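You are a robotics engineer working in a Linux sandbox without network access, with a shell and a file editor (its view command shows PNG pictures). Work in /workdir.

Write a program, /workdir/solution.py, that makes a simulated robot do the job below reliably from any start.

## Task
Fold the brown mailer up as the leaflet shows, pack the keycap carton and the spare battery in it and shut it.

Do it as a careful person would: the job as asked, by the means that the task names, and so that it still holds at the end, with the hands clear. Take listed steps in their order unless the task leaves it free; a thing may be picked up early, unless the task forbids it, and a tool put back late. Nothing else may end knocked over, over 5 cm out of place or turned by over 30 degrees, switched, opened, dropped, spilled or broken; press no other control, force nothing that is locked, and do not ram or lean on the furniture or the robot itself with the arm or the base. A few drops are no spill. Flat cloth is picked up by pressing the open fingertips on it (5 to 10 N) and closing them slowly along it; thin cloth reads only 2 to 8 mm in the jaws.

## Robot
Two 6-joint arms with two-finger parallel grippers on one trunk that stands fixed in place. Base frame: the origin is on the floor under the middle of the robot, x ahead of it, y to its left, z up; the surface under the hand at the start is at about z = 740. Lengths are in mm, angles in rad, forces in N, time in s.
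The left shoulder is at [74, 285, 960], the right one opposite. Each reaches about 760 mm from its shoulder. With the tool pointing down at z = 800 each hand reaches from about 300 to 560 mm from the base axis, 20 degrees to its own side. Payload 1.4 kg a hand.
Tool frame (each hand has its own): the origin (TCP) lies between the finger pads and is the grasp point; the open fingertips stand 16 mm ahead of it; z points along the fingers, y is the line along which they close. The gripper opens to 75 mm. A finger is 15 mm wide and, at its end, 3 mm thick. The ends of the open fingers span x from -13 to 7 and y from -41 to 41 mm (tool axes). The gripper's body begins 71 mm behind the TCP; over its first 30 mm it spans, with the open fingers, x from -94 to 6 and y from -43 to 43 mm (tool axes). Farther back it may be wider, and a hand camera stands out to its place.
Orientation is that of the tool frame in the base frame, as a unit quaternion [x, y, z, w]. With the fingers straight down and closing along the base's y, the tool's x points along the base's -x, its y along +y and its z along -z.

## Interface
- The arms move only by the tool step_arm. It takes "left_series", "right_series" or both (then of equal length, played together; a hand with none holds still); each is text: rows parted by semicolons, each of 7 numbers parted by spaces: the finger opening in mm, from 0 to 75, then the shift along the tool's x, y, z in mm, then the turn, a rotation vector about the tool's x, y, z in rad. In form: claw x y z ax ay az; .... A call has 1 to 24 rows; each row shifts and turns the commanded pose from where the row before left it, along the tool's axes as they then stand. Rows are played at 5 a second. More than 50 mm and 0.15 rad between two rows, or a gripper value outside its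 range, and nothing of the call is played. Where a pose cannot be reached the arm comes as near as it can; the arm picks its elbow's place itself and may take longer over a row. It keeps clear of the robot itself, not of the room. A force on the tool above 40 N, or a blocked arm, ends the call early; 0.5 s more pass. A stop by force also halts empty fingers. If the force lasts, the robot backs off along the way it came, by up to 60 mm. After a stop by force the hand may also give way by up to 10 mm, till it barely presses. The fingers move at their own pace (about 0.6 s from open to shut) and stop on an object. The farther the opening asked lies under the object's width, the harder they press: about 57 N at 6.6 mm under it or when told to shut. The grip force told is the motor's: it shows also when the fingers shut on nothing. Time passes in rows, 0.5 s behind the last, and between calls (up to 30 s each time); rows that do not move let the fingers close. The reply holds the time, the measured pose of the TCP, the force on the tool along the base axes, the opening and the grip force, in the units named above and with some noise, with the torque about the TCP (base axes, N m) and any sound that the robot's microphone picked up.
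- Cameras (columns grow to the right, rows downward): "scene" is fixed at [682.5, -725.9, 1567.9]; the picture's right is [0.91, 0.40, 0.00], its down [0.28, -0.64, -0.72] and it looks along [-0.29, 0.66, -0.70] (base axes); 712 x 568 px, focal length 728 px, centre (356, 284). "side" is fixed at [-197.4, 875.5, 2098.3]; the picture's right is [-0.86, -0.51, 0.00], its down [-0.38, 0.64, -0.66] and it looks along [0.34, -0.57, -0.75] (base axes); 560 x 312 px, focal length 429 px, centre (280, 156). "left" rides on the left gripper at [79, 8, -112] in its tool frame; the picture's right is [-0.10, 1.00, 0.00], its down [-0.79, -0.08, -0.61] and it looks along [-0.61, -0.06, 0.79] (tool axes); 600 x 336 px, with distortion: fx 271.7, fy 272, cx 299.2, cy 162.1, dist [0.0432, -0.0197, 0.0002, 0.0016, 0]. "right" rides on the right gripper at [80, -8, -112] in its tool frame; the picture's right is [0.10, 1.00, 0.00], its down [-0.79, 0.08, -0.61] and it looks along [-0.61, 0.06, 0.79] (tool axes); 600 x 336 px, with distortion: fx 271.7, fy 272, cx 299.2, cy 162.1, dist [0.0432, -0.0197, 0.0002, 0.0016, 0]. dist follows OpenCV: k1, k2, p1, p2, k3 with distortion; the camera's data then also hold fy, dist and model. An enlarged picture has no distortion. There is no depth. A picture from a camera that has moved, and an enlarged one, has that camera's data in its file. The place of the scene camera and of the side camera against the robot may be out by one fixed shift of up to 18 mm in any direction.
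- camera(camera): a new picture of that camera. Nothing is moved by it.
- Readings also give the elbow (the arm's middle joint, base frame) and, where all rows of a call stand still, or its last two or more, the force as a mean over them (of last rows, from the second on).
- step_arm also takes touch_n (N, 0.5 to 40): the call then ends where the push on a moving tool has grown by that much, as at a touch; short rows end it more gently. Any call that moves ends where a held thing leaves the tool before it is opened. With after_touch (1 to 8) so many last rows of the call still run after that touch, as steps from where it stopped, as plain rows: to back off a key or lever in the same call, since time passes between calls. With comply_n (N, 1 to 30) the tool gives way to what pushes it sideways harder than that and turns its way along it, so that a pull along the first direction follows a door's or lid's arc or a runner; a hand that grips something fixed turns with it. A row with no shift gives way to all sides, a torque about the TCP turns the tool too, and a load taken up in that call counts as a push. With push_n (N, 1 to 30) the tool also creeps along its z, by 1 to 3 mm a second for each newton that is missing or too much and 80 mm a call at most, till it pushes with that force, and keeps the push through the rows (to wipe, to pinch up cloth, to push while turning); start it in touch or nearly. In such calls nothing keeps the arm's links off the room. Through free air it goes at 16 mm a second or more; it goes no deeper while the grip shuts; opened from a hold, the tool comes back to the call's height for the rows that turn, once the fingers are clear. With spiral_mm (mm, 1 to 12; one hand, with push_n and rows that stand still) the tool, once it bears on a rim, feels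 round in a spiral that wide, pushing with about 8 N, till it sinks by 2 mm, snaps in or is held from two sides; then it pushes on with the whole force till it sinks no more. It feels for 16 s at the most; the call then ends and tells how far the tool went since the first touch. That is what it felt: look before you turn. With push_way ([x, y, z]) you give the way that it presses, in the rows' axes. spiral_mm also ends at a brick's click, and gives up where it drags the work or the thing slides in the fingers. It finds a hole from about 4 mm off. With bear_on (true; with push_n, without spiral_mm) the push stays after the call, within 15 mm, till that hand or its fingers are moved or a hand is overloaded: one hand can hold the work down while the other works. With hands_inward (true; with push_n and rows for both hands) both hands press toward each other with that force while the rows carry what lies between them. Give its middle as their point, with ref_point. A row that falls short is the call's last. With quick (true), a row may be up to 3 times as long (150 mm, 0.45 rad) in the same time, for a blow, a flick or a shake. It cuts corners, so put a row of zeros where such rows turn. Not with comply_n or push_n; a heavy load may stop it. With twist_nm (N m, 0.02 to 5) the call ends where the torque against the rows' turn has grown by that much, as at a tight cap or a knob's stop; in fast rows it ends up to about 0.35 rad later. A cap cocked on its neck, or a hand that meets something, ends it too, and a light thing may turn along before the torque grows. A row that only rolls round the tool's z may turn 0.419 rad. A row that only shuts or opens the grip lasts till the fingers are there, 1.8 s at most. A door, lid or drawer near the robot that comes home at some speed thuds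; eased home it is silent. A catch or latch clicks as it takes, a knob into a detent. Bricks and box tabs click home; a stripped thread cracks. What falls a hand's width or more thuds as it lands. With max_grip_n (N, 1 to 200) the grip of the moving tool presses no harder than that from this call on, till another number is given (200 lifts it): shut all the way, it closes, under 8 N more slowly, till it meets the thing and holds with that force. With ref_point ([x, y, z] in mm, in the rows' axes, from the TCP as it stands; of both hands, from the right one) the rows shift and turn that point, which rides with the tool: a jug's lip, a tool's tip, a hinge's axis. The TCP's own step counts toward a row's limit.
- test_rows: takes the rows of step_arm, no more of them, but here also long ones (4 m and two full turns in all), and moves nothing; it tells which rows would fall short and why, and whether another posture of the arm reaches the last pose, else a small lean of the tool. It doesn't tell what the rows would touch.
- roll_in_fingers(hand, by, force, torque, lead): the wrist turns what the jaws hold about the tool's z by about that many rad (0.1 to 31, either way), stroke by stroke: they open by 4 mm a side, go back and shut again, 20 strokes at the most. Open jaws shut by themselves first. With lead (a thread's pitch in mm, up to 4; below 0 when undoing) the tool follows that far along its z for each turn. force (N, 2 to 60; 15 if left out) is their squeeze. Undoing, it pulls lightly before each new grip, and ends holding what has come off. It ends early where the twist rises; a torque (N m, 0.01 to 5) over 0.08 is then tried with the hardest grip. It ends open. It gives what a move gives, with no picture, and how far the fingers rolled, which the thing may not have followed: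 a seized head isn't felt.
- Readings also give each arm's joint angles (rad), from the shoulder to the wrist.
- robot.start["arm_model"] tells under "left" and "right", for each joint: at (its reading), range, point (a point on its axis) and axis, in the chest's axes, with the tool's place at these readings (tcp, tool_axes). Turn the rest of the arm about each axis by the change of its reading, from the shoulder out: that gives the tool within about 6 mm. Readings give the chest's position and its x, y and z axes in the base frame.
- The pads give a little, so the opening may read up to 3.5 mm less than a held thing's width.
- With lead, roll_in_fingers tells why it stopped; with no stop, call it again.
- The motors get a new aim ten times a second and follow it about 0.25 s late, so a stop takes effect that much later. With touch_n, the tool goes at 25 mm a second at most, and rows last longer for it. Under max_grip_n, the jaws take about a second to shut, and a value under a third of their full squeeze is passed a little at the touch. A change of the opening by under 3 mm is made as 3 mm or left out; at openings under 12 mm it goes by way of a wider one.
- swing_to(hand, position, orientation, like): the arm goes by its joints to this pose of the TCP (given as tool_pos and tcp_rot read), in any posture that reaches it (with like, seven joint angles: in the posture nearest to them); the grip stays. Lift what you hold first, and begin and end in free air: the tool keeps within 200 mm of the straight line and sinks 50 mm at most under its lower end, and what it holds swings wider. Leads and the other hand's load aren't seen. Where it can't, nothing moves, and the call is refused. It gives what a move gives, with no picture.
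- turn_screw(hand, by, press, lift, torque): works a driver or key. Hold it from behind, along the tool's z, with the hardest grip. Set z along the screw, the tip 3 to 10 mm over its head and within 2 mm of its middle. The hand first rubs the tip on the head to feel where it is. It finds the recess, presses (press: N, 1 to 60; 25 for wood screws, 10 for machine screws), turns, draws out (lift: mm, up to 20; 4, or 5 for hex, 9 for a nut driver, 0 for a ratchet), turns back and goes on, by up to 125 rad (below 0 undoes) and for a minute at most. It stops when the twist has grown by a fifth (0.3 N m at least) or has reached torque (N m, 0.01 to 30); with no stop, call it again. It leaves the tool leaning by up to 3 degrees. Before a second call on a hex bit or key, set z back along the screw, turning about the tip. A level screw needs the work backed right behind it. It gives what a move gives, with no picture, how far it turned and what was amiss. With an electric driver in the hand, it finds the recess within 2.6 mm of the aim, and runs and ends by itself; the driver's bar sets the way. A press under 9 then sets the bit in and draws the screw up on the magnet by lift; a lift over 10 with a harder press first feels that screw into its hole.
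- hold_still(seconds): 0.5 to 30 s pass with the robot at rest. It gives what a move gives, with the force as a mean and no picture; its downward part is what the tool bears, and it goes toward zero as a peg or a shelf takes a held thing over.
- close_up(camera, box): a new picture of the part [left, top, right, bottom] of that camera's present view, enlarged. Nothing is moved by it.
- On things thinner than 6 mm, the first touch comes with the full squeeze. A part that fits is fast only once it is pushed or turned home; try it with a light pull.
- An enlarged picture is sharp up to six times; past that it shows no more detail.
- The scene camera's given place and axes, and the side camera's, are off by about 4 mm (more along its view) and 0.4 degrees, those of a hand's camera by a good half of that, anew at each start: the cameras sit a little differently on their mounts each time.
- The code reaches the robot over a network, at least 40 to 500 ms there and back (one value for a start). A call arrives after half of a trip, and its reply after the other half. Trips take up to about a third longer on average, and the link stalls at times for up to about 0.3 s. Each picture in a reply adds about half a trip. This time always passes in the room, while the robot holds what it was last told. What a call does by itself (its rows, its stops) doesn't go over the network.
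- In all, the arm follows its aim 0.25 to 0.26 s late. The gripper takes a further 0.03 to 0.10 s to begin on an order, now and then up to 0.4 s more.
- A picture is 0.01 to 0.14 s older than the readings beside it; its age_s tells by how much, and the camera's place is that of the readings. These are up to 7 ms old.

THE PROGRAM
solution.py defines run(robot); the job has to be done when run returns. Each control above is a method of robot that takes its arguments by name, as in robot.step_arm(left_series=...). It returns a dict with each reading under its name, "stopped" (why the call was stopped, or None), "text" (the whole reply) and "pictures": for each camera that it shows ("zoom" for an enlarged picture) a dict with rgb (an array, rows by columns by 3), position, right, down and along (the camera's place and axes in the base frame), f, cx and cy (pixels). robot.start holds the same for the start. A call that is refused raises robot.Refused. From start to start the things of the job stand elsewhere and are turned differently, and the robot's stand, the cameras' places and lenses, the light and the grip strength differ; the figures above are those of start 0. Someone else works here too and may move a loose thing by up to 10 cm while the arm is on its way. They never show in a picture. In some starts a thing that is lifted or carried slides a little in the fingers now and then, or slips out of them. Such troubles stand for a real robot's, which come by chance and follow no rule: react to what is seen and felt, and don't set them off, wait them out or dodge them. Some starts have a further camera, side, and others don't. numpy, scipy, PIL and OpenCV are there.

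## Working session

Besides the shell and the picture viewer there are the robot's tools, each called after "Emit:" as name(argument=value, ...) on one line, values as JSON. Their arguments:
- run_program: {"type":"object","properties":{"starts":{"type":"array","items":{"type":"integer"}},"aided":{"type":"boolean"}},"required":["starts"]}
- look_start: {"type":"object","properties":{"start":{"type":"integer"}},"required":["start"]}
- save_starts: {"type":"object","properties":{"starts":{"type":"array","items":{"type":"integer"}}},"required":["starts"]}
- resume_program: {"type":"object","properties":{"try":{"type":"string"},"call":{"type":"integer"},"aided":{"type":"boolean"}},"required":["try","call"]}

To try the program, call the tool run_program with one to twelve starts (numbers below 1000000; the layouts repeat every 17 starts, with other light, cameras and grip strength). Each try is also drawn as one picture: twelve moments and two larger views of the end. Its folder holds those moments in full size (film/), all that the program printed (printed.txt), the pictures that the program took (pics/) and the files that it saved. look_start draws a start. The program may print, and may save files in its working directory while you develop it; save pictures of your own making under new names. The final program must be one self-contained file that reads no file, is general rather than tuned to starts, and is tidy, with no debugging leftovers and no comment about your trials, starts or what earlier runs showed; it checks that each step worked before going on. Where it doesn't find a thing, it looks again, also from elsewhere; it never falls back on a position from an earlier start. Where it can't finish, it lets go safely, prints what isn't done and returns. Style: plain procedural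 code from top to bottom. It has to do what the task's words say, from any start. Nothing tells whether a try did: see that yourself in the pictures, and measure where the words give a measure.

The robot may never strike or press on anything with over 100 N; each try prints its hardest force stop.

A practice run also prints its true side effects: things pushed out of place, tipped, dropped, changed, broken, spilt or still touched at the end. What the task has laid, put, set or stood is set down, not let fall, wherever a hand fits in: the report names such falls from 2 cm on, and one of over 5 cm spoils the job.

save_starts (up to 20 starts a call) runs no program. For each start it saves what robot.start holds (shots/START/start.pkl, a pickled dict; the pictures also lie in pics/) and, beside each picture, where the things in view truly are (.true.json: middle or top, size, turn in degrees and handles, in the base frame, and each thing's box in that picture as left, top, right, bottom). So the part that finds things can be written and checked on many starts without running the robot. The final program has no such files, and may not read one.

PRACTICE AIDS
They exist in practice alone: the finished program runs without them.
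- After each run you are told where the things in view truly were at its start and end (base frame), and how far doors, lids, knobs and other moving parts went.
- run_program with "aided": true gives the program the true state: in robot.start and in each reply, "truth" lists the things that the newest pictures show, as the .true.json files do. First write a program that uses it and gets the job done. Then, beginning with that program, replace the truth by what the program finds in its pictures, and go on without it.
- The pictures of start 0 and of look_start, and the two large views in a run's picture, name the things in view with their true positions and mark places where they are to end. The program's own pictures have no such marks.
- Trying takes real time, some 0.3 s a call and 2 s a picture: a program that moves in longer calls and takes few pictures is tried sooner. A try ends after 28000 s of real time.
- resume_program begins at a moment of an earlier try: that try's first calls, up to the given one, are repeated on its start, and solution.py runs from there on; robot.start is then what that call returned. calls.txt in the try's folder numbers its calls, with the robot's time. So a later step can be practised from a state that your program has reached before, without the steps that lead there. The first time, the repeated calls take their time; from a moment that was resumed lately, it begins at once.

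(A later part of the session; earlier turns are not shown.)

```bash
cd /workdir; cat src/e_table.py; cat src/i_run.py
```

```text
# ---------------------------------------------------------------- the table, and sliding the mailer on it

MIDDLE = np.array([0.0, 55.0, 0.0])
OUTLINE = np.c_[RIM[::4, 1:3], 0 * RIM[::4, 0]]


def map_table(views):
    """Notes for each place how far it is from the table's end, and from what stands on its far side."""
    grid, wood, seen = table_grid(0, 5), 0, 0
    for view in views:
        tint, ok = top_view(view, view["tint"], grid)
        wood, seen = wood + ok * (tint > 0.75 * np.median(view["tint"][(view["tint"] > 0.3) & ~view["dark"]])), seen + ok
    _, patch, stats, _ = cv2.connectedComponentsWithStats(((wood <= seen / 2) | (wood < 2)).astype(np.uint8))
    free = (patch == 0) | (stats[patch, cv2.CC_STAT_AREA] < 600)
    for name, mask in (("support", free), ("room", free | (grid[..., 0] < 560))):
        S[name] = 5 * cv2.distanceTransform(mask.astype(np.uint8), cv2.DIST_L2, 5)


def margin(name, points):
    cells = np.clip(np.round((points[..., :2] + [0, 750]) / 5).astype(int), 0, np.array(S[name].shape) - 1)
    return S[name][cells[..., 0], cells[..., 1]]


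def work_place(wanted, borne):
    """The pose nearest to the wanted one at which the table bears these points of the mailer."""
    poses = pose_grid(np.array(wanted, float), np.arange(-100, 101, 5), np.arange(-15, 16, 5))
    lacking = np.maximum(15 - margin("support", carry_all(np.c_[borne, np.zeros(len(borne))], ZERO, poses)), 0).sum(1)
    return poses[(np.linalg.norm((poses - wanted) * [2, 1, 4], axis=1) + 20 * lacking).argmin()]


def next_stroke(pose, goal):
    """The next pose on the way: the blank is turned where there is room for it, a part of the turn at a time."""
    here, there = carry(MIDDLE, ZERO, pose), carry(MIDDLE, ZERO, goal)
    left = wrap(goal[2] - pose[2])
    if abs(left) > 20:
        places = table_grid(-TABLE, 10).reshape(-1, 3)
        lacking = 3 * np.maximum(250 - margin("room", places), 0) + 10 * np.maximum(100 - margin("support", places), 0)
        there = places[(np.linalg.norm(places - there, axis=1) + lacking).argmin()]
        left *= (np.linalg.norm(there - here) < 50) / np.ceil(abs(left) / 40)
    middle = here + (there - here) / np.ceil(np.linalg.norm(there - here) / 160 + 1e-6)
    return np.r_[(middle - turn(UP, pose[2] + left) @ MIDDLE)[:2], pose[2] + left]


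def swept_places(pose, goals):
    """Where the blank's outline passes on its way through the goals."""
    poses = [pose]
    for goal in goals:
        for _ in range(8):
            poses += list(np.linspace(poses[-1], next_stroke(poses[-1], goal), 5))
    return carry_all(OUTLINE, ZERO, np.array(poses)).reshape(-1, 3)


def slide_points(pose, goal):
    """For each hand a point of the flat card to press on: far apart, over the table and within easy reach."""
    flat = cv2.erode(FACES[(CARRIED * abs(S["x"][BOX + 3:])).max(1) < 8].max(0), np.ones((35, 35)))
    rows, columns = np.nonzero(flat[::5, ::5])
    points = np.c_[5 * columns - 230, 5 * rows - 130, np.full(len(rows), TABLE + 2)]
    path, chosen = carry_all(points, ZERO, np.linspace(pose, goal, 5)), {}
    for h, out in zip(HANDS, (1, -1)):
        far = np.maximum(np.linalg.norm(path[..., :2] - S["arm"][h]["points"][0, :2], axis=2) - 420, 0)
        awkward = far + np.maximum(260 - path[..., 0], 0) + 4 * np.maximum(20 - margin("support", path), 0)
        chosen[h] = points[(out * path[..., 1] - 3 * awkward).min(0).argmax()]
    return chosen


def slide_stroke(goal):
    """Both hands slide the card to the goal, the one with the longer way pressing harder; then they make up for their lag."""
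    pose, R = S["x"][BOX:BOX + 3].copy(), {"left": ori(90, 0, 20), "right": ori(-90, 0, -20)}
    steps = np.linspace(pose, goal, int(np.linalg.norm((goal - pose) * [1, 1, 3]) / 12) + 4)
    paths = {h: carry_all(point[None], ZERO, steps)[:, 0] for h, point in slide_points(pose, goal).items()}
    swing(**{h: spot(paths[h][0] + 60 * UP, R[h], 0) for h in HANDS})
    move(**{h: [spot(path[0] + 10 * UP, R[h]), spot(path[0], R[h], mm=5), spot(path[0], R[h], push=-4 * UP, rows=2)] for h, path in paths.items()})
    lengths, ways, press = {h: np.linalg.norm(path[-1] - path[0]) for h, path in paths.items()}, {}, {}
    for h in HANDS:
        path = paths[h] = paths[h] + tip(h) - paths[h][0]
        press[h] = 6 + 7 * lengths[h] / max(lengths.values())
        ways[h] = [spot(path[0], R[h], push=-press[h] * UP, rows=3)]
        for i, (a, b) in enumerate(zip(path, path[1:]), 1):
            ways[h].append(spot(b, R[h], push=press[h] * (0.42 * (b - a) / (np.linalg.norm(b - a) + 0.1) - UP), rows=3 if i == 1 else 1))
    for _ in range(4):
        move(**ways)
        lags = {h: (paths[h][-1] - tip(h)) * [1, 1, 0] for h in HANDS}
        if max(map(np.linalg.norm, lags.values())) < 4:
            break
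        ways = {h: [dict(ways[h][-1], p=ways[h][-1]["p"] + np.clip(lags[h], -15, 15), rows=3)] for h in HANDS}
    move(**{h: [spot(tip(h), R[h], push=-press[h] * UP, rows=3), spot(tip(h), R[h]), spot(tip(h) + 60 * UP, R[h])] for h in HANDS})


def slide_mailer(goal):
    """Brings the mailer to its work place, and back there when it has strayed, as long as its side flaps lie flat."""
    slack, S["place"] = 1.7 if goal is S["place"] else 1, goal
    for _ in range(12):
        pose, raised = S["x"][BOX:BOX + 3], max(angle("left outer"), angle("right outer")) > 8
        if raised or np.linalg.norm(pose[:2] - goal[:2]) < 8 * slack and abs(wrap(pose[2] - goal[2])) < 2.5 * slack:
            break
        aim = next_stroke(pose, goal)
        use_frame([*aim[:2], -90] if abs(wrap(aim[2] + 90)) > 15 else aim)
        try:
            slide_stroke(aim)
            S["x"][BOX:BOX + 3] = aim
            rest()
        except Trouble as trouble:
            print("sliding the mailer: %s" % trouble)
            come_away()
        suspect({name: (angle(name) - 18, angle(name) + 9) for name in ("front", "back", "lid") if abs(angle(name)) > 8})
        look()
    use_frame()
    if not raised and np.linalg.norm(S["x"][BOX:BOX + 2] - goal[:2]) > 30:
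        raise Trouble("could not slide the mailer within reach")


# ---------------------------------------------------------------- the job

SURVEY = [([330, -40, 210], (0, 0, 0)), ([300, -70, 200], (-90, 0, 5)), ([130, -80, 200], (-90, 0, 0)), ([150, 0, 170], (0, 10, 0)),
          ([150, 50, 150], (45, 15, 5)), ([170, -10, 110], (0, 35, 0)), ([130, -70, 130], (-45, 20, -20)), ([110, -20, 150], (-150, 25, -5))]


def begin(robot):
    S.update(robot=robot, read=dict(robot.start), arm={h: load_arm(robot.start, h) for h in HANDS}, x=FIRST_GUESS.copy(),
             clicks=0, locked=set(), ranges={}, side=1, trail=[], place=None, carrying=None, adrift=False, q={}, aim={}, sent={}, slide={}, trim={}, push={}, command={})
    S["grip"], S["scene"] = {h: gap(h) for h in HANDS}, make_view(robot.start["pictures"]["scene"], "scene")
    for h in HANDS:
        resync(h)


def survey():
    """Finds the blank, the table and the things, and calibrates the arms and cameras on the blank's outline."""
    for _ in range(3):
        views = []
        use_frame([370, 0, -90])
        for i, (p, lean) in enumerate(SURVEY):
            goals = {}
            for S["side"] in (-1, 1):
                goals[hand("work")] = way(p, ori(*lean), 0)
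            swing(**goals)
            views += [photograph(h) for h in HANDS]
            if i in (0, 3):
                views.append(make_view(call("camera", camera="scene")["pictures"]["scene"], "scene"))
        good = views
        for _ in range(2):
            S["x"], S["doubt"] = FIRST_GUESS.copy(), np.diag(FIRST_DOUBT ** 2)
            find_blank([aim_view(view, S["x"]) for view in good][2:7])
            fit_blank(good)
            count, good = len(good), [view for view in good if share([view]) > 0.12 or agreement([view], S["x"])[1].sum() < 30]
            if len(good) == count or len(good) < 14:
                break
        for h in HANDS:
            resync(h)
        if len(good) >= 14:
            break
    else:
        raise Trouble("the flat mailer was not found")
    map_table(views)
    rest()
    for name in ITEMS:
        S[name] = find_item(views, name)
        if S[name] is None:
            S[name] = look_around(name)
            rest()


def achieve(task, step, lacking, tries, tolerance=0):
    """Does a step until the pictures show that nothing is lacking."""
    for attempt in range(tries):
        if lacking() <= 0:
            return
        slide_mailer(S["place"])
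        try:
            step(attempt)
            rest()
        except Trouble as trouble:
            print("%s: %s" % (task, trouble))
            recover()
        look()
    if lacking() > tolerance:
        raise Trouble("could not " + task)


def make_room():
    """Chooses where the mailer is to be folded, and takes the things out of its way."""
    S["places"] = (work_place([338, -60, -95], [(-14, 38), (-8, -16), (0, 0)]),
                   work_place([378, 0, -90], [(-85, -25), (85, -25), (-85, 25), (85, 25)]))
    S["swept"] = swept_places(S["x"][BOX:BOX + 3], S["places"])
    for name in ITEMS:
        handle(name, put_aside, out_of_the_way)
    look()


def fold_front_and_back():
    slide_mailer(S["places"][0])
    achieve("fold the front wall", raise_front, lambda: 72 - angle("front"), 4, 10)
    achieve("fold the back wall", raise_back, lambda: 72 - angle("back"), 4, 10)
    slide_mailer(S["places"][1])


def fold_all_ears():
    for S["side"] in (1, -1):
        achieve("fold the ears", fold_ears, lambda: EAR_FOLDED - min(angle("front ear"), angle("back ear")), 3, 15)


def fold_side_walls():
    for S["side"] in (1, -1):
        S["clicks"] = 0
        achieve("lock the side wall", build_side, lambda: named("inner") not in S["locked"], 4)


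def pack_things():
    for name in ITEMS:
        handle(name, pack, packed)


def close_mailer():
    for S["side"] in (1, -1):
        achieve("fold the lid's wing", fold_wing, lambda: WING_FOLDED - angle("wing"), 4, 4)
    achieve("shut the lid", shut_lid, lambda: max(87 - angle("lid"), 45 - angle("tuck"), 100 * (0.15 - S["match"])), 4, 2)


def run(robot):
    begin(robot)
    steps = [("finding the mailer and the things", survey), ("making room", make_room), ("the front and back walls", fold_front_and_back),
             ("the ears", fold_all_ears), ("the side walls", fold_side_walls), ("packing", pack_things), ("shutting the lid", close_mailer)]
    for done, (_, step) in enumerate(steps):
        try:
            step()
        except Trouble as trouble:
            print("Stopped: %s. Not done: %s." % (trouble, ", ".join(name for name, _ in steps[done:])))
            lift_off()
            return
    print("The mailer is folded, packed and shut.")
```

```bash
cd /workdir; cat src/f_fold.py
```

```text
# ---------------------------------------------------------------- folding

LID_BACK = (-45, 21)


def rest():
    """Both hands go to where they are clear of the mailer and their cameras see it."""
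    move(options=dict(max_grip_n=200), work=[way([115, -20, 145], ori(-15, 14, -5), 0)], hold=[way([-115, -20, 145], ori(195, -14, -5), 0)])
    anchor()
    S["trail"] = []


def come_away():
    """The hands go straight up and over to their rest."""
    lift_off()
    swing(work=way([150, -20, 160], ori(-15, 14, -5), 0), hold=way([-150, -20, 160], ori(195, -14, -5), 0))
    rest()


def recover():
    """After a trouble the hands come to rest, if they can by the way that they came."""
    try:
        back_out()
        rest()
    except Trouble:
        come_away()


def hold_down(p, R, above=90):
    """The holding hand's way down onto the point p, on which it then presses."""
    S["hold"] = way(p, R)
    return [way(p + above * UP, R, 0), way(p + 10 * UP, R), way(p, R, mm=5), brace(ZERO)]


def brace(push, rows=4):
    return dict(S["hold"], push=work_axes() @ push - 16 * UP, rows=rows)


def let_go(above=90):
    return [dict(S["hold"], p=S["hold"]["p"] + z * UP) for z in (0, 12, above)]


def panel(name, **angles):
    """The turn and shift of a wall or the lid in the mailer's frame."""
    return folded({**{crease: angle(crease) for crease in ("front", "back", "lid")}, **angles})[name]


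def swung(out, angle):
    """Directions along and across a flap that points out when flat and is raised by angle."""
    c, s = cos_sin(angle)
    return out * c + UP * s, UP * c - out * s


def edge_way(flap, angle, press, lift, rock=24, yaw=4, deep=0, beyond=0, z=0, down=0, grip=62, back=7, **pace):
    """The outer finger's pad against a flap's far edge, pressing toward the crease and lifting."""
    out, along = flap["out"], flap["along"]
    R = turn(cross(out, along), yaw) @ tilt(tilt(frame(-UP, along), along, rock), out, back)
    radial, across = swung(out, angle)
    return way(flap["crease"] + z * UP + radial * (flap["reach"] + beyond), R, grip, fingertip(R, out, grip / 2) + [6.5, 0, -deep],
               across * lift - radial * press - UP * down, on_pad=True, **pace)


def catch_edge(flap, press):
    """Presses the pad against the flat card's edge and rocks it, so that the edge rides up onto the pad."""
    touch = edge_way(flap, 0, 0, 0, 0, -9, beyond=8, z=-3, mm=4)
    move(work=[edge_way(flap, 0, 0, 0, 0, -9, beyond=10, z=6), touch])
    z = where("work", touch["at"])[2] - 0.5
    move(hold=[brace(flap["out"] * press / 2, 6)],
         work=[edge_way(flap, 0, 0, 0, 0, -9, beyond=6, z=z, rows=1), edge_way(flap, 0, 3, 0, 0, -9, z=z, down=1, rows=3),
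               edge_way(flap, 0, press, 0, 0, -9, z=z, down=1.5, rows=3)])
    move(work=[edge_way(flap, 0, press, 0, 24, -9, z=z, down=3, rows=8)])
    move(work=[edge_way(flap, 0, press, 0, z=z, down=2, rows=5)])


def raise_front(attempt):
    flap = dict(crease=np.array([55, -54, 0]), out=-EY, along=EX, reach=60)
    leant = tilt(ori(-107), [-1, 0.3, 0], 35)
    holding = hold_down(np.array([-14, 38, 2]), leant, 50)
    suspect({"front": (0, 111), "left front ear": (-24, 6), "right front ear": (-24, 6)})
    move(hold=[way([-120, 30, 100], leant)])
    if angle("front") < 15:
        swing(work=edge_way(flap, 0, 0, 0, 0, -9, beyond=10, z=35))
        move(hold=holding)
        catch_edge(flap, 8)
        move(work=[edge_way(flap, 6, 8, 1.8, deep=5, rows=3), edge_way(flap, 16, 8, 4.4, deep=5, rows=3),
                   edge_way(flap, 30, 7, 4.6, deep=5, rows=4), edge_way(flap, 55, 4, 4.6, 26, 0, 8, rows=5)])
        expect({"front": 50})
        glance({"front": (0, 75)})
        if angle("front") < 30:
            raise Trouble("the front wall's edge slipped off the finger")
    else:
        behind = min(angle("front") - 10, 55)
        swing(work=edge_way(flap, behind, 0, 0, 26, 0, 8, 8, z=50))
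        move(hold=holding)
        move(work=[edge_way(flap, behind, 0, 0, 26, 0, 8, 8, mm=10), edge_way(flap, 55, 2, 4.6, 26, 0, 10, mm=5)])
    R = ori(0, 30, -5)

    def over(angle, r, push=0, grip=34, mm=8):
        radial, across = swung(-EY, angle)
        return way([63, -54, 0] + r * radial, R, grip, fingertip(R, -EY, grip / 2) + 6 * EX, push * across, mm=mm, on_pad=True)

    move(hold=[brace(-3 * EY)], work=[edge_way(flap, 70, 1, 4.5, 28, 0, 14, grip=55, mm=5), over(90, 46, 5, 40)])
    move(work=[over(120, 50, 5), over(144, 52, 10)])
    wait(12)
    move(hold=[brace(ZERO)], work=[over(130, 52, 2), over(100, 52), over(80, 52), over(80, 100, mm=20)])
    move(hold=let_go(), work=[way([150, -20, 120], R)])
    expect({"front": 86, "left front ear": -11, "right front ear": -11})


def lid_height():
    Q, t = panel("lid")
    return (Q @ [80, 212, 1.5] + t)[2]


def raise_back(attempt):
    out, along = heading(70.4), heading(-19.6)
    point, leant, upright = np.array([-8, -16, 2]), ori(180, -20, -26), ori(180, -20, -5)
    holding = [way(point + [0, 3, 10], upright), way(point + [0, 0, 8], leant)] + hold_down(point, leant)[2:]
    R = tilt(tilt(frame(-UP, along), along, 10), out, 5)
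    pad = fingertip(R, out, 31) + 6 * EX

    def edge(off, z, press=0, down=0, **pace):
        return way([96, 207, z] + out * off, R, 62, pad, -out * press - UP * down, **pace)

    def lift(angle, x, r, press=0, push=0, z=0, mm=8):
        radial, across = swung(EY, angle)
        return way([x, 54, z] + r * radial, R, 62, pad, push * across - press * (radial + 0.35 * EX), mm=mm)

    def under(angle, x, r, press=0, push=0, z=0, R=ori(0, 35, 22), mm=12):
        radial, across = swung(EY, angle)
        return way([x, 54, z] + r * radial, R, 0, fingertip(R, -EY, 2.5), push * across - press * radial, mm=mm)

    suspect({"front": (54, 99), "back": (0, 111), "lid": LID_BACK, "left back ear": (-24, 6), "right back ear": (-24, 6)})
    swing(hold=way(point + [-25, 5, 80], upright, 0), work=way([170, 120, 110], R, 0))
    move(hold=holding)
    if lid_height() < 12:
        move(work=[edge(8, 35), edge(8, 6), edge(8, -1, mm=4), edge(-1, -1, mm=4)])
        move(hold=[brace(2 * out)], work=[edge(-2, -1, 3, 7, rows=4), edge(-2, -1, 5, 2, rows=3), edge(-2, -1, 5, rows=2)])
        move(work=[lift(angle, 95, 150, 4.8, 1.7, -1, 4) for angle in (10, 22, 35)])
        move(hold=[brace(ZERO)], work=[lift(22, 95, 153, 1, 0.5, -2), lift(15, 98, 160), lift(15, 108, 165)])
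        expect({"back": 8})
        glance({"back": (0, 24)})
        if lid_height() < 8:
            raise Trouble("the lid's edge slipped off the finger")
    low, start = tilt(frame(-UP, along), along, 35), np.clip(angle("back") - 12, 8, 55)
    stages = [(25, 83, 156, 4, 1.5, -16, low, 6), (45, 83, 154, 3, 1.5, -16, low, 8), (60, 83, 152, 2, 1.5, -16, low),
              (75, 83, 135, 1, 1.5, 0, ori(0, 35, 0)), (90, 83, 130, 1, 1.5), (105, 80, 115, 1, 1.7), (115, 70, 85, 1, 2.3),
              (122, 62, 55, 1, 3.5), (142, 62, 55, 0, 10)]
    move(work=[under(start + 12, 110 + 1.4 * (start - 8), 180, R=low, mm=20), under(start, 105, 170, z=-16, R=low, mm=15),
               under(start, 85, 160, z=-16, R=low, mm=8), under(start, 83, 158, 4, z=-16, R=low, mm=8)])
    move(work=[under(*stage) for stage in stages if stage[0] > start])
    wait(12)
    move(work=[under(125, 62, 55, 0, 2, mm=8), under(95, 62, 55, mm=8), under(60, 62, 55, mm=15), under(60, 170, 60, mm=40),
               way([190, 50, 70], ori(0, 35, 0)), way([180, -10, 110], ori(0, 25, -8))])
    move(hold=[S["hold"], way(point + [0, 3, 8], leant), way([-30, -5, 10], ori(180, -25, -10)), way([-60, -5, 90], ori(180, -25, -10))])
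    expect({"front": angle("front") - 10, "back": 82, "lid": -20, "left back ear": -11, "right back ear": -11})


# For each ear: its angle, how far out and up it is pushed, the hand's lean toward X and Y, and the push.
EAR_STROKES = {
    "back": [(-14, 95, 22, 28, 18), (-38, 46, 18, 28, 22), (-10, 38, 18, 28, 25, 1), (35, 37, 18, 34, 10, 2),
             (80, 37, 18, 35, -10, 2.3), (120, 37, 18, 30, -20, 2.3), (150, 37, 18, 30, -28, 2.3)],
    "front": [(-22, 95, 30, 30, -5), (-42, 48, 20, 30, -10), (-10, 38, 18, 30, -18, 1), (35, 37, 18, 34, -12, 2),
              (80, 37, 18, 35, 0, 2.3), (120, 37, 18, 35, 10, 2.3), (145, 37, 18, 35, 14, 2.3)]}
EAR_FOLDED = 80


def fold_ears(attempt):
    def behind(wall, angle, r, up, lean_x, lean_y, push=0):
        (Q, t), (radial, across) = panel(wall), swung(EX, angle)
        point = [85, (54 + up) * (1 if wall == "back" else -1), 1.5] + r * radial
        return way(Q @ point + t, ori(-160, lean_x, lean_y), 0, push=push * Q @ across)

    suspect({"front": (48, 99), "back": (48, 99), "lid": LID_BACK, "front ear": (-15, 120), "back ear": (-15, 120)})
    move(hold=hold_down(np.array([-46, -3, 2]), ori(180, -20, -8)),
         work=[way([180, -10, 110], ori(-30, 25, -8)), way([200, 0, 70], ori(-100, 25, 0)), way([190, 30, 45], ori(-160, 28, 10))])
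    for wall, strokes in EAR_STROKES.items():
        if angle(wall + " ear") < EAR_FOLDED:
            move(work=[behind(wall, *stroke) for stroke in strokes[:2]])
            move(10, work=[behind(wall, *stroke) for stroke in strokes[2:]])
            wait(4 + 6 * attempt)
            move(14, work=[behind(wall, *stroke[:5]) for stroke in strokes[5:3:-1]]
                 + [behind(wall, 60, 60, 25, *strokes[4][3:5]), behind(wall, 35, 100, 40, *strokes[4][3:5])])
            expect({wall + " ear": 86})
    move(hold=let_go(), work=[way([190, -30, 100], ori(-90, 25, 0)), way([170, -10, 110], ori(0, 25, -8))])


def straighten_walls():
    """Folding the ears has bent both walls outward; this pushes them upright again."""
    def wing(back, x=100, off=5, push=0):
        Q, t = panel("lid", back=back)
        return way(Q @ [x, 205, 1.5] + t + [0, off, -18], ori(0, 35, -8), 0, push=-push * EY)

    def front(angle, r, off, push=0, x=60):
        radial, across = swung(-EY, angle)
        return way([x, -54, 1.5] + r * radial + off * across, ori(0, 35, -8), 0, push=push * across)

    if angle("back") < 82:
        now = angle("back")
        move(work=[way([200, 40, 110], ori(0, 35, -8)), wing(now, 150, 20), wing(now, 100, 20)])
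        move(12, work=[wing(now), wing(max(now, 78), push=0.5), wing(92, push=1.5), wing(75), wing(75, 165)])
        expect({"back": 83})
    if angle("front") < 82:
        move(work=[way([190, -20, 90], ori(0, 35, -8)), front(55, 55, -8, x=140), front(55, 50, -8)])
        move(12, work=[front(75, 48, -6, 1), front(90, 48, -6, 3), front(60, 50, -8), front(55, 55, -8, x=140)])
        expect({"front": 85})
    move(work=[way([200, -30, 100], ori(0, 35, -8))])


def lift_side_flap():
    flap = dict(crease=np.array([88.3, -8, 0]), out=EX, along=-EY, reach=127)
    move(work=[edge_way(flap, 0, 0, 0, 0, -9, beyond=10, z=45)])
    catch_edge(flap, 6)
    move(work=[edge_way(flap, 4, 5, 0.8, deep=5, rows=3), edge_way(flap, 14, 4, 1.4, deep=5, rows=4),
               edge_way(flap, 30, 3, 1.5, deep=5, rows=5), edge_way(flap, 55, 1.5, 1.5, 26, 0, 10, rows=6)])
    expect({"outer": 45, "top": 12, "inner": 10})
    glance({"outer": (0, 66)})
    if angle("outer") < 25:
        raise Trouble("the side flap's edge slipped off the finger")
    move(hold=[brace(EX)], work=[edge_way(flap, 85, 0, 1.5, 26, 0, 14, -3, back=12, rows=6)])
    move(15, work=[edge_way(flap, 65, 0, 0, 26, 0, 14, -1, back=12), edge_way(flap, 50, 0, 0, 26, 0, 0, 23, back=12)])
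    expect({"outer": 37, "top": 2, "inner": 1})


def side_finger(which, x, z, lean, grip=0, push=ZERO):
    """One fingertip of the hand that reaches over the side wall from the front: the inner (-1) or the outer one (1)."""
    R = ori(-90, lean, -25)
    return way([x, 4, z], R, grip, fingertip(R, which * EX, grip / 2), push, on_pad=True)


def roll_side_wall():
    """The fingers push the side flap upright; then, opening, they roll its end over and down."""
    def outside(angle, r, lean, push=0, grip=0):
        radial, across = swung(EX, angle)
        return side_finger(1 if grip else -1, *([88.3, 0, 1.5] + r * radial - 3 * across)[::2], lean, grip, push * across)

    def rolled(angle, lean, grip, push_x, push_z):
        radial, across = swung(EX, 90 + angle)
        point = [88.3 - 6.8 * angle / 150, 0, 62.5] + 45 * radial - 2 * across
        return side_finger(-1, *point[::2], lean, grip, np.array([push_x, 0, push_z]))

    now, bent = angle("outer"), angle("top") > 30
    suspect({"outer": (0, 96), "top": (45, 90), "inner": (45, 108)})
    if bent:
        move(work=[side_finger(1, 200, 110, 35, 75), side_finger(1, 180, 35, 35, 75), outside(now - 15, 55, 35, 0, 75)])
        move(10, work=[outside(now, 48, 35, 2, 75), outside(max(now, 70), 46, 35, 3, 75), outside(90, 46, 35, 3.5, 75), outside(90, 44, 20, 3, 68)])
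    else:
        move(work=[way([215, 0, 130], ori(-90, 25, -25), 0), outside(now - 22, 135, 28), outside(now - 14, 105, 28)])
        move(12, work=[outside(now, 105, 28, 1), outside(70, 105, 25, 1.6), outside(90, 106, 22, 2)])
        move(10, work=[rolled(20, 18, 12, -3.3, -1.2), rolled(45, 14, 45, -2.5, -2.5), rolled(65, 12, 64, -1.5, -3.2), rolled(90, 12, 62, 0, -3.5)])
    move(8, work=[rolled(105, 11, 56, -1, -3.4), rolled(120, 10, 50, -1.5, -3), rolled(135, 9, 42, -2, -2.5), rolled(150, 8, 32, -2.5, -2)])


def lock_side_wall():
    """The fingers pinch the rolled wall together and the palm presses it down, so that its tabs click into the floor."""
    def palm(z, grip, push, lean=0, x=85, **pace):
        return way([x, y, z], ori(-90, lean, -45), grip, at, push, **pace)

    at, y = np.array([6, 0, -58]), -22
    move(5, work=[palm(69, 29, [-2, 1.5, -1], x=77), palm(69, 29, [-2, 1.5, -1], x=77, rows=2)])
    y = where("work", at)[1]
    move(work=[palm(67, 0, ZERO, rows=4), palm(67, 0, ZERO, rows=5)])
    move(options=dict(max_grip_n=8), work=[palm(65, 0, -6 * UP, -2, rows=4), palm(64, 0, -16 * UP, -2, rows=5), palm(64, 0, -16 * UP, -2, rows=4)])
    move(options=dict(max_grip_n=200), work=[palm(64, 22, -16 * UP, -2, rows=3), palm(64, 22, -16 * UP, -2, rows=2)])
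    if S["clicks"] < 2:
        move(work=[palm(64, 22, -21 * UP, -5, rows=3), palm(64, 22, -21 * UP, -5, rows=3)])
    move(hold=[brace(ZERO, 6)], work=[palm(66, 22, ZERO, rows=6), palm(70, 32, ZERO, rows=2), way([85, 0, 90], ori(-90, 0, -25))])


SIDE_WALL = ("front ear", "back ear", "outer", "top", "inner")


def build_side(attempt):
    suspect({"lid": LID_BACK, "outer": (0, 60)})
    move(hold=hold_down(np.array([-28, 0, 2]), ori(180, -32, -3)), work=[way([180, -10, 130], ori(0, 25, -8))])
    if angle("outer") < 20 and angle("top") < 30:
        straighten_walls()
        lift_side_flap()
    roll_side_wall()
    try:
        lock_side_wall()
    finally:
        if S["clicks"] >= 2:
            S["locked"] |= {named(name) for name in SIDE_WALL}
            expect(dict.fromkeys(SIDE_WALL + ("front", "back"), 90))
    move(hold=let_go(), work=[way([140, -10, 120], ori(-45, 20, -15), 0)])
```

```bash
cd /workdir; cat src/g_pack.py; cat dev/z_debug.py; cat dev/lg.sh
```

```text
# ---------------------------------------------------------------- packing

PACKER = {"battery": "left", "carton": "right"}
LEANS = {"battery": (22, 32), "carton": (0, 22, 32)}
LOOKING = np.array([15, 0, -90])


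def packing(name, lean):
    """The tool's axes in the mailer's frame for setting the thing down in it."""
    return ori(-90, -10, -lean) if name == "battery" else ori(0, lean)


def in_mailer(name):
    """The thing's middle, how far it reaches from there along X and Y, and its yaw, in the mailer's frame."""
    pose = S["x"][BOX:BOX + 3]
    yaw = S[name][2] - pose[2]
    return carry(np.r_[S[name][:2], 0], pose, ZERO)[:2], abs(turn(UP, yaw))[:2, :2] @ ITEMS[name][:2] / 2, yaw


def inside(name):
    return bool(S["locked"]) and (abs(in_mailer(name)[0]) < [85, 54]).all()


def awkward(h, p, R):
    """How far the arm falls short of this pose, or the hand's camera and body would reach into the robot's trunk."""
    base = S["arm"][h]["points"][0]
    q, miss = posture(h, spot(p + 15 * unit((p - base) * [1, 1, 0]), R))
    for x, y, z in (p + R @ [80, 0, -128], p + R @ [-80, 0, -100]):
        miss += max(0, 190 - x) * (z < 862 and abs(y) < 430) + max(0, 90 - np.hypot(x - base[0], y - base[1]))
    return miss + abs(q[5]) + 30 * max(0, abs(q[5]) - 1.9)


def from_above(name, pose, leans=(-20, 0, 22, 32, 45)):
    """The tool's axes and lean for a grasp across the thing, if possible with a lean that it can be packed with."""
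    h, place, options = PACKER[name], np.r_[pose[:2], TABLE + 3], []
    for lean in leans:
        for end in (heading(pose[2]), -heading(pose[2])):
            R = tilt(frame(-UP, end), end, lean)
            trouble = max(awkward(h, p, R) for p in (place, place + R @ LOOKING))
            options.append((trouble + 4 * (lean not in LEANS[name]) + abs(lean) / 10, R, lean))
    return min(options, key=lambda option: option[0])[1:]


def grasp(name):
    if not inside(name):
        return from_above(name, S[name])
    lean = LEANS[name][0]
    return turn(UP, wrap(in_mailer(name)[2] - 90 * (name == "battery"), 180)) @ way(ZERO, packing(name, lean))["R"], lean


def look_around(name):
    """Looks for a thing over its hand's half of the table."""
    h, views = PACKER[name], []
    out = 1 if h == "left" else -1
    for x, y, roll in ((330, 380, 90), (300, 300, 180), (400, 300, 180), (300, 280, -90), (330, 260, 90)):
        swing(**{h: spot([x, y * out, TABLE + 200], ori(roll * out), 0)})
        views += [photograph(h), make_view(call("camera", camera="scene")["pictures"]["scene"], "scene")]
        pose = find_item(views, name)
        if pose is not None:
            return pose
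    raise Trouble("the %s is nowhere to be seen" % name)


def locate(name):
    """Brings the open hand over the thing and measures where it lies now."""
    h = PACKER[name]
    for _ in range(4):
        R, believed, base = grasp(name)[0], S[name], FLOOR * inside(name)
        swing(work=spot([*believed[:2], TABLE] + R @ LOOKING, R, 75), hold=way([-210, -20, 145], ori(195, -20, -5)))
        views = look() if base else [photograph(h)]
        pose, clarity = fit_item(views, name, believed, base)
        clear = clarity > (0.3 if base else 0.45)
        if not clear:
            pose = find_item(views, name, base)
        S[name] = look_around(name) if pose is None else pose
        if clear and np.linalg.norm(pose[:2] - believed[:2]) < 15 and abs(wrap(pose[2] - believed[2], 180)) < 15:
            return
    raise Trouble("the %s does not show clearly" % name)


def held(name):
    return abs(gap(PACKER[name]) + 1 - ITEMS[name][1]) < 4


def check_held(name):
    if not held(name):
        raise Trouble("the %s is not in the fingers" % name)


def pick_up(name):
    """Gives the height of the fingertips over the thing's underside, and the hand's lean."""
    locate(name)
    h, (R, lean) = PACKER[name], grasp(name)
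    z, place = 3 + 6.5 * abs(R[2, 0]), np.r_[S[name][:2], TABLE + FLOOR * inside(name)]
    opening = ITEMS[name][1] + (11 if inside(name) else 25)
    move(**{h: [spot(place + 75 * UP, R, opening)]})
    floor, place = place[2], place + settle(h, spot(place + 32 * UP, R))
    move(**{h: [spot(place + z * UP, R, mm=8)]})
    if tip(h)[2] > floor + z + 7:
        raise Trouble("a finger came down on the %s" % name)
    move(options=dict(max_grip_n=20), **{h: [spot(place + z * UP, R, 0, rows=7)]})
    check_held(name)
    S["carrying"] = name
    move(**{h: [spot(place + (z + 12) * UP, R, mm=5)]})
    check_held(name)
    return z, lean


def set_down(name, place, R, lift):
    h = PACKER[name]
    aim = place + settle(h, spot(place + 8 * UP, R))
    move(**{h: [spot(aim - UP, R, mm=4)]})
    check_held(name)
    if tip(h)[2] > place[2] + 16:
        raise Trouble("the %s has come down on something" % name)
    S["carrying"], S[name] = None, np.r_[place[:2], np.degrees(np.arctan2(R[1, 1], R[0, 1])) + 90]
    move(**{h: [spot(aim - UP, R, ITEMS[name][1] + 6, rows=4), spot(aim + 35 * UP, R, mm=10), spot(aim + lift, R)]})


def handle(name, step, done):
    """Moves a thing until it is seen to lie as it should; one that got away is looked for and taken again."""
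    h, seen = PACKER[name], True
    S["side"] = 1 if h == "right" else -1
    for _ in range(10):
        if seen and done(name):
            return
        try:
            if not seen:
                locate(name)
            if not done(name):
                step(name)
            seen = True
            swing(work=way([150, -20, 145], ori(-15, 14, -5), 0))
            rest()
        except Trouble as trouble:
            print("moving the %s: %s" % (name, trouble))
            carried, S["carrying"], seen = S["carrying"], None, False
            if carried and held(name):
                recover()
            else:
                S[name][:2] = tip(h)[:2] if carried else S[name][:2]
                come_away()
        look()
    raise Trouble("could not put the %s in its place" % name)


def clearance(name, places):
    return cKDTree(S["swept"][:, :2]).query(places[..., :2])[0] - ITEMS[name][0] / 2


def spare_place(name):
    """A place well on the table and within the hand's reach, where the blank and the fingers will not come."""
    places, base = table_grid(0, 10).reshape(-1, 3), S["arm"][PACKER[name]]["points"][0, :2]
    lacking = [55 - clearance(name, places), 1.5 * (80 - margin("support", places)), 340 - places[:, 0],
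               0.7 * (np.linalg.norm(places[:, :2] - base, axis=1) - 470)]
    return places[(np.linalg.norm(places[:, :2] - [370, 1.1 * base[1]], axis=1) + (np.maximum(lacking, 0) ** 2).sum(0)).argmin()]


def out_of_the_way(name):
    return clearance(name, S[name]) > 22 or np.linalg.norm(S[name][:2] - spare_place(name)[:2]) < 20


def put_aside(name, taken=None):
    h, place, (z, lean) = PACKER[name], spare_place(name), taken or pick_up(name)
    R = from_above(name, np.r_[place[:2], 0], [lean])[0]
    swing(**{h: spot(place + (z + 20) * UP, R)})
    set_down(name, place + z * UP, R, R @ LOOKING)
    locate(name)


def packed(name):
    """The thing lies clear of where the wings and the tuck come down, and the battery leaves room for the carton."""
    middle, half, _ = in_mailer(name)
    return (middle - half > [-72, -44]).all() and (middle + half < [-24 if name == "battery" else 72, 53]).all()


def pack(name):
    """The battery goes crosswise at the left end, the carton lengthwise beside it."""
    use_frame()
    h, was_inside = PACKER[name], inside(name)
    taken = sum(in_mailer("battery")[:2])[0]
    x, last_x, y = (48, 48, 4) if name == "battery" else ((taken + 80) / 2, taken + 49.5, 2)
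    z, lean = pick_up(name)
    if lean not in LEANS[name]:
        return put_aside(name, (z, lean))
    R = packing(name, lean)
    if not was_inside:
        swing(work=way([190, -10, z + 20], R))
        move(work=[way([175, -10, z + 90], R), way([x, y - 4, z + 90], R)])
    check_held(name)
    seen, clarity = fit_item([look()[HANDS.index(h)]], name, tip(h), tip(h)[2] - TABLE - z)
    use_frame()
    along = work_axes() @ (EY if name == "battery" else EX)
    slid = along * np.clip((seen[:2] - tip(h)[:2]) @ along[:2], -20, 20) * (clarity > 0.3)
    above, goal = way([x, y, z], R), way([last_x, y, z + FLOOR], R)
    for height in (28, 11) if was_inside else (85, 28, 11):
        settle(h, dict(above, p=above["p"] - slid + height * UP))
    set_down(name, goal["p"] - slid, goal["R"], work_axes() @ [0, -8, 90])
    S[name] = fit_item(look(), name, goal["p"], FLOOR)[0]




# ================================================================ practice only
import pickle, time, glob, sys, traceback
np.set_printoptions(precision=1, suppress=True, linewidth=220)
D = dict(calls=0, truth={}, looks=[], skip=None, off=None, last={})
TN = {"front wall": "front", "back wall": "back", "lid": "lid", "tuck flap": "tuck"}
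for _w in ("left ", "right "): TN.update({_w + a: _w + b for a, b in (("front ear", "front ear"), ("back ear", "back ear"), ("lid wing", "wing"), ("outer wall", "outer"), ("wall top", "top"), ("inner wall", "inner"))})
SH = lambda n: n.replace("left ", "L").replace("right ", "R").replace("front ear", "fe").replace("back ear", "be")
def print(*a):
    with open("log.txt", "a") as f: f.write(" ".join(str(x) for x in a) + "\n")
_call = call
def call(control, **k):
    r = _call(control, **k); D["calls"] += 1
    if control in ("step_arm", "hold_still", "swing_to"):
        for l in r.get("text", "").split("\n"):
            if not l.startswith(("played all", "t:", "left_", "right_", "chest", "left joints", "right joints", "truth", "taken", "stops so far")): print("   #%d" % D["calls"], l[:200])
    if r.get("pictures"):
        for t in r.get("truth", []): D["truth"][t["name"]] = dict(t, n=D["calls"])
        D["pic"] = next(iter(r["pictures"].values()))
    return r
def true_state(since):
    T = {n: t for n, t in D["truth"].items() if t["n"] > since}; b = T.get("brown mailer")
    return None if not b else np.array([*b["centre"][:2], b["yaw"]]), {TN[n[13:]]: t["now"] for n, t in T.items() if "now" in t}, b["tilt"] if b else 0
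_photograph = photograph
def photograph(camera):
    v = _photograph(camera); D["shot"].append({k: v[k] for k in ("camera", "rgb", "f", "centre", "lens", "p", "R", "doubt", "q") if k in v}); return v
D["shot"] = []
def where_from(): return "%s:%d" % (sys._getframe(2).f_code.co_name, sys._getframe(2).f_lineno)
def keep(rec):
    D["looks"].append(1); rec.update(shots=D["shot"], t=S["read"]["t"], call=D["calls"], side=S["side"], truth={n: t for n, t in D["truth"].items()}, off=D["off"])
    with open("looks.pkl", "ab") as f: pickle.dump(rec, f)
_look, _glance, _measure = look, glance, measure
def measure(views, ranges): D["views"] = views; _measure(views, ranges)
def look(): return logged_look(None)
def glance(ranges, camera="work"): logged_look(ranges, camera)
def where_from(n=2): return "%s:%d" % (sys._getframe(n).f_code.co_name, sys._getframe(n).f_lineno)
def logged_look(given, camera=None):
    if D["skip"]: return
    n0, x0, t0 = D["calls"], S["x"].copy(), time.process_time(); D["shot"] = []; ranges = given or dict(S["ranges"])
    _glance(given, camera) if given else _look(); views = D["views"]; pose, A, tl = true_state(n0); x = S["x"]; s = ""
    keep(dict(kind="look", locked=set(S["locked"]), tag=where_from(3), x0=x0, x=x.copy(), doubt=S["doubt"], ranges={named(n): r for n, r in ranges.items()}, pose=pose, angles=A))
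    if pose is not None:
        e = x[BOX:BOX + 3] - pose - D["off"]; e[2] = wrap(e[2]); s = "box %s moved %s err %s%s" % (x[BOX:BOX + 3].round().astype(int), (x - x0)[BOX:BOX + 3].round().astype(int), e, " TILT %.0f" % tl if tl > .6 else "")
        if FIX and np.linalg.norm(e * [1, 1, 2]) > 8:
            x[BOX:BOX + 3] -= e; s += " FIXBOX"
            if len(views) > 1: use_frame(x[BOX:BOX + 3])
    sh = share(views)
    for n, a in A.items():
        e = x[CREASE[n]] - a
        if abs(e) > 3 or abs(a - D.setdefault("last", {}).get(n, 0)) > 2 or n in map(named, ranges): s += " %s=%.0f%s" % (SH(n), a, "(%+.0f)" % e if abs(e) > 1.5 else ""); D["last"][n] = a
        if FIX and abs(e) > 8: x[CREASE[n]] = a; s += "!"
    print(" look%d #%d t%.0f %s sh%.2f %.1fs" % (len(D["looks"]) - 1, D["calls"], S["read"]["t"], where_from(3), sh, time.process_time() - t0), s, state_text(D.get("at", TIP)) if given else "")
    return views
def peek(tag, cameras=("work",), at=TIP):
    """a picture and the true state, with no effect on the estimate"""
    n0 = D["calls"]; D["shot"] = []
    for c in cameras: photograph(c)
    pose, A, tl = true_state(n0); keep(dict(kind="peek", tag=tag, x0=S["x"].copy(), x=S["x"].copy(), doubt=S["doubt"], ranges={}, pose=pose, angles=A)); s = ""
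    if pose is not None:
        e = pose + D["off"] - np.r_[S["frame"][0][:2], np.degrees(np.arctan2(S["frame"][1][1, 0], S["frame"][1][0, 0]))]; s = "box %s %+.0f%s" % ((work_axes()[:2, :2].T @ e[:2]).round().astype(int), wrap(e[2]), " TILT %.0f" % tl if tl > .6 else "")
    for n, a in A.items():
        if abs(a - D.setdefault("last", {}).get(n, 0)) > 1.5: s += " %s=%.0f" % (SH(n), a); D["last"][n] = a
    print("  peek%d #%d %s" % (len(D["looks"]) - 1, D["calls"], tag), s, state_text(at))
def state_text(at):
    I = lambda v: " ".join("%.0f" % x for x in v); h = hand("work")
    return "| H %s (%s) W %s (%s) g%.0f lag %s" % (I(where("hold")), I(pushing("hold")), I(where("work", at)), " ".join("%.1f" % x for x in pushing("work")), gap("work"), I(work_axes().T @ (tip(h, at) - (lambda p, R: p + R @ at)(*fk(h, S["q"][h])))))
_move = move
def move(mm=30, options={}, **ways):
    _move(mm, options, **ways); f = sys._getframe(1); D["at"] = ways["work"][-1]["at"] if "work" in ways else D.get("at", TIP)
    while f.f_code.co_name in ("braced",): f = f.f_back
    if f.f_code.co_name in PEEK: peek("%s:%d" % (f.f_code.co_name, f.f_lineno), PEEK[f.f_code.co_name], ways["work"][-1]["at"] if "work" in ways else TIP)
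_anchor = anchor
def anchor():
    lag = lambda: " ".join(str((tip(h) - (lambda p, R: p + R @ TIP)(*fk(h, S["q"][h]))).round()) for h in HANDS)
    if S["adrift"]: a = lag(); _anchor(); print("   anchored", a, "->", lag())
    elif max(np.linalg.norm(tip(h) - (lambda p, R: p + R @ TIP)(*fk(h, S["q"][h]))) for h in HANDS) > 4.5: print("   lag", lag())
_fit_item = fit_item
def fit_item(views, name, place, base=0):
    D["shot"] = D["shot"][-len(views):]
    r = _fit_item(views, name, place, base); t = D["truth"].get({"battery": "spare battery", "carton": "keycap carton"}[name])
    if sys._getframe(1).f_code.co_name != "find_item":
        keep(dict(kind="item", tag=name, x=S["x"].copy(), x0=S["x"].copy(), place=place, base=base, result=r, pose=None, angles={})); D["shot"] = []
        if t: print("  item%d #%d %s" % (len(D["looks"]) - 1, D["calls"], where_from()), name, r[0], "clar %.2f" % r[1], "err", np.r_[r[0][:2] - t["centre"][:2] - D["off"][:2], wrap(r[0][2] - t["yaw"] - D["off"][2], 180)], "z %.0f tilt %.0f" % (t["centre"][2] - TABLE, t.get("tilt", 0)), "stale" if t["n"] < D["calls"] - 2 else "")
    return r
_rest = rest
def rest():
    if not D["skip"]: _rest()
def late():
    for h in HANDS: S["grip"][h] = gap(h); resync(h)
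    S["adrift"] = True; n = D["calls"]; [photograph(c) for c in ("left", "right", "scene")]; pose, A, _ = true_state(n); S["x"][BOX:BOX + 3] = pose + D["off"]; expect(A); use_frame(); rest(); look()
def staged(f):
    def g(*a, **k):
        if f.__name__ == "slide_mailer" and sys._getframe(1).f_code.co_name == "achieve": return f(*a)
        key = (f.__name__ + " " + " ".join(x for x in a[:1] if isinstance(x, str)) + (" %d" % (17 if a[0] is S.get("places", [0])[0] else 6) if f.__name__ == "slide_mailer" else " " + a[1].__name__ if f.__name__ == "handle" else "") + (" " + "LR"[S["side"] > 0] if f.__name__ == "achieve" else "")).strip()
        if D["skip"] and D["skip"] != key: return
        if D["skip"]: D["skip"] = None; S.update({k: v for k, v in D.pop("state").items() if k not in ("places", "place")}); S["place"] = None if f.__name__ == "slide_mailer" else S["places"][not any(w in key for w in ("front wall", "back wall"))]; S["read"].update(S["robot"].start); D.pop("late", 0) and late()
        if any(s in key for s in UNTIL): raise Trouble("stopping before " + key)
        print("== %s #%d t%.0f" % (key, D["calls"], S["read"]["t"]))
        pickle.dump((key, {k: v for k, v in S.items() if k != "robot"}, {k: D[k] for k in ("calls", "off", "truth")}), open("ck_%d.pkl" % D["calls"], "wb"))
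        r = f(*a, **k)
        if f.__name__ == "survey":
            pose = true_state(-1)[0]; D["off"] = S["x"][BOX:BOX + 3] - pose; D["off"][2] = wrap(D["off"][2]); print(" box", S["x"][BOX:BOX + 3], "off", D["off"], "joints", S["x"][6:12], S["x"][24:30], "items", S["battery"], S["carton"])
        return r
    return g
survey, handle, slide_mailer, achieve = map(staged, (survey, handle, slide_mailer, achieve))
_begin = begin
def begin(robot):
    if "arm_model" in robot.start and robot.start["t"] < .1: return _begin(robot)
    best = []
    for path in glob.glob(globals().get("CK") or "/workdir/runs/%03d_*/ck_*.pkl" % RESUME):
        key, state, d = pickle.load(open(path, "rb"))
        best.append((abs(state["read"]["t"] - robot.start["t"]) + sum(np.linalg.norm(np.array(robot.start[h + "_tool_pos"]) - state["read"][h + "_tool_pos"]) for h in HANDS), -d["calls"], key, state, d))
    miss, _, key, state, d = min(best, key=lambda b: b[:2]); state.setdefault("locked", set()); state.setdefault("places", ([338, -60, -95], [378, 0, -90])); state.setdefault("ranges", {}); state.setdefault("adrift", True); state.setdefault("trim", {h: np.zeros(6) for h in HANDS}); S.update(state, robot=robot); D.update(d, skip=key, state=dict(state)); D["late"] = miss > 5; print("resumed", key, d["calls"], "miss %.1f" % miss)
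_run = run
def run(robot):
    t0 = time.time()
    try: _run(robot)
    except Exception: print(traceback.format_exc())
    peek("end", ("left", "right", "scene")); print("done t%.0f calls %d real %.0f" % (S["read"]["t"], D["calls"], time.time() - t0))
#!/bin/bash
# lg.sh run start [from-pattern]: compact log
f=$(ls -d /workdir/runs/$(printf %03d $1)_start$2)/log.txt
sed -n "/${3:-.}/,\$p" $f | sed -E 's/ moved \[[^]]*\]//; s/ sh(-?[0-9.]*) [0-9.]*s / s\1 /; s/ t[0-9]+ / /; s/ achieve:[0-9]+//; s/ (R|L)(inner|top)=(8[3-9]|9[0-6])(\([-+][0-9]\))?//g; s/\| H [^W]*W/W/; s/  +/ /g' | cut -c1-${W:-150}
```

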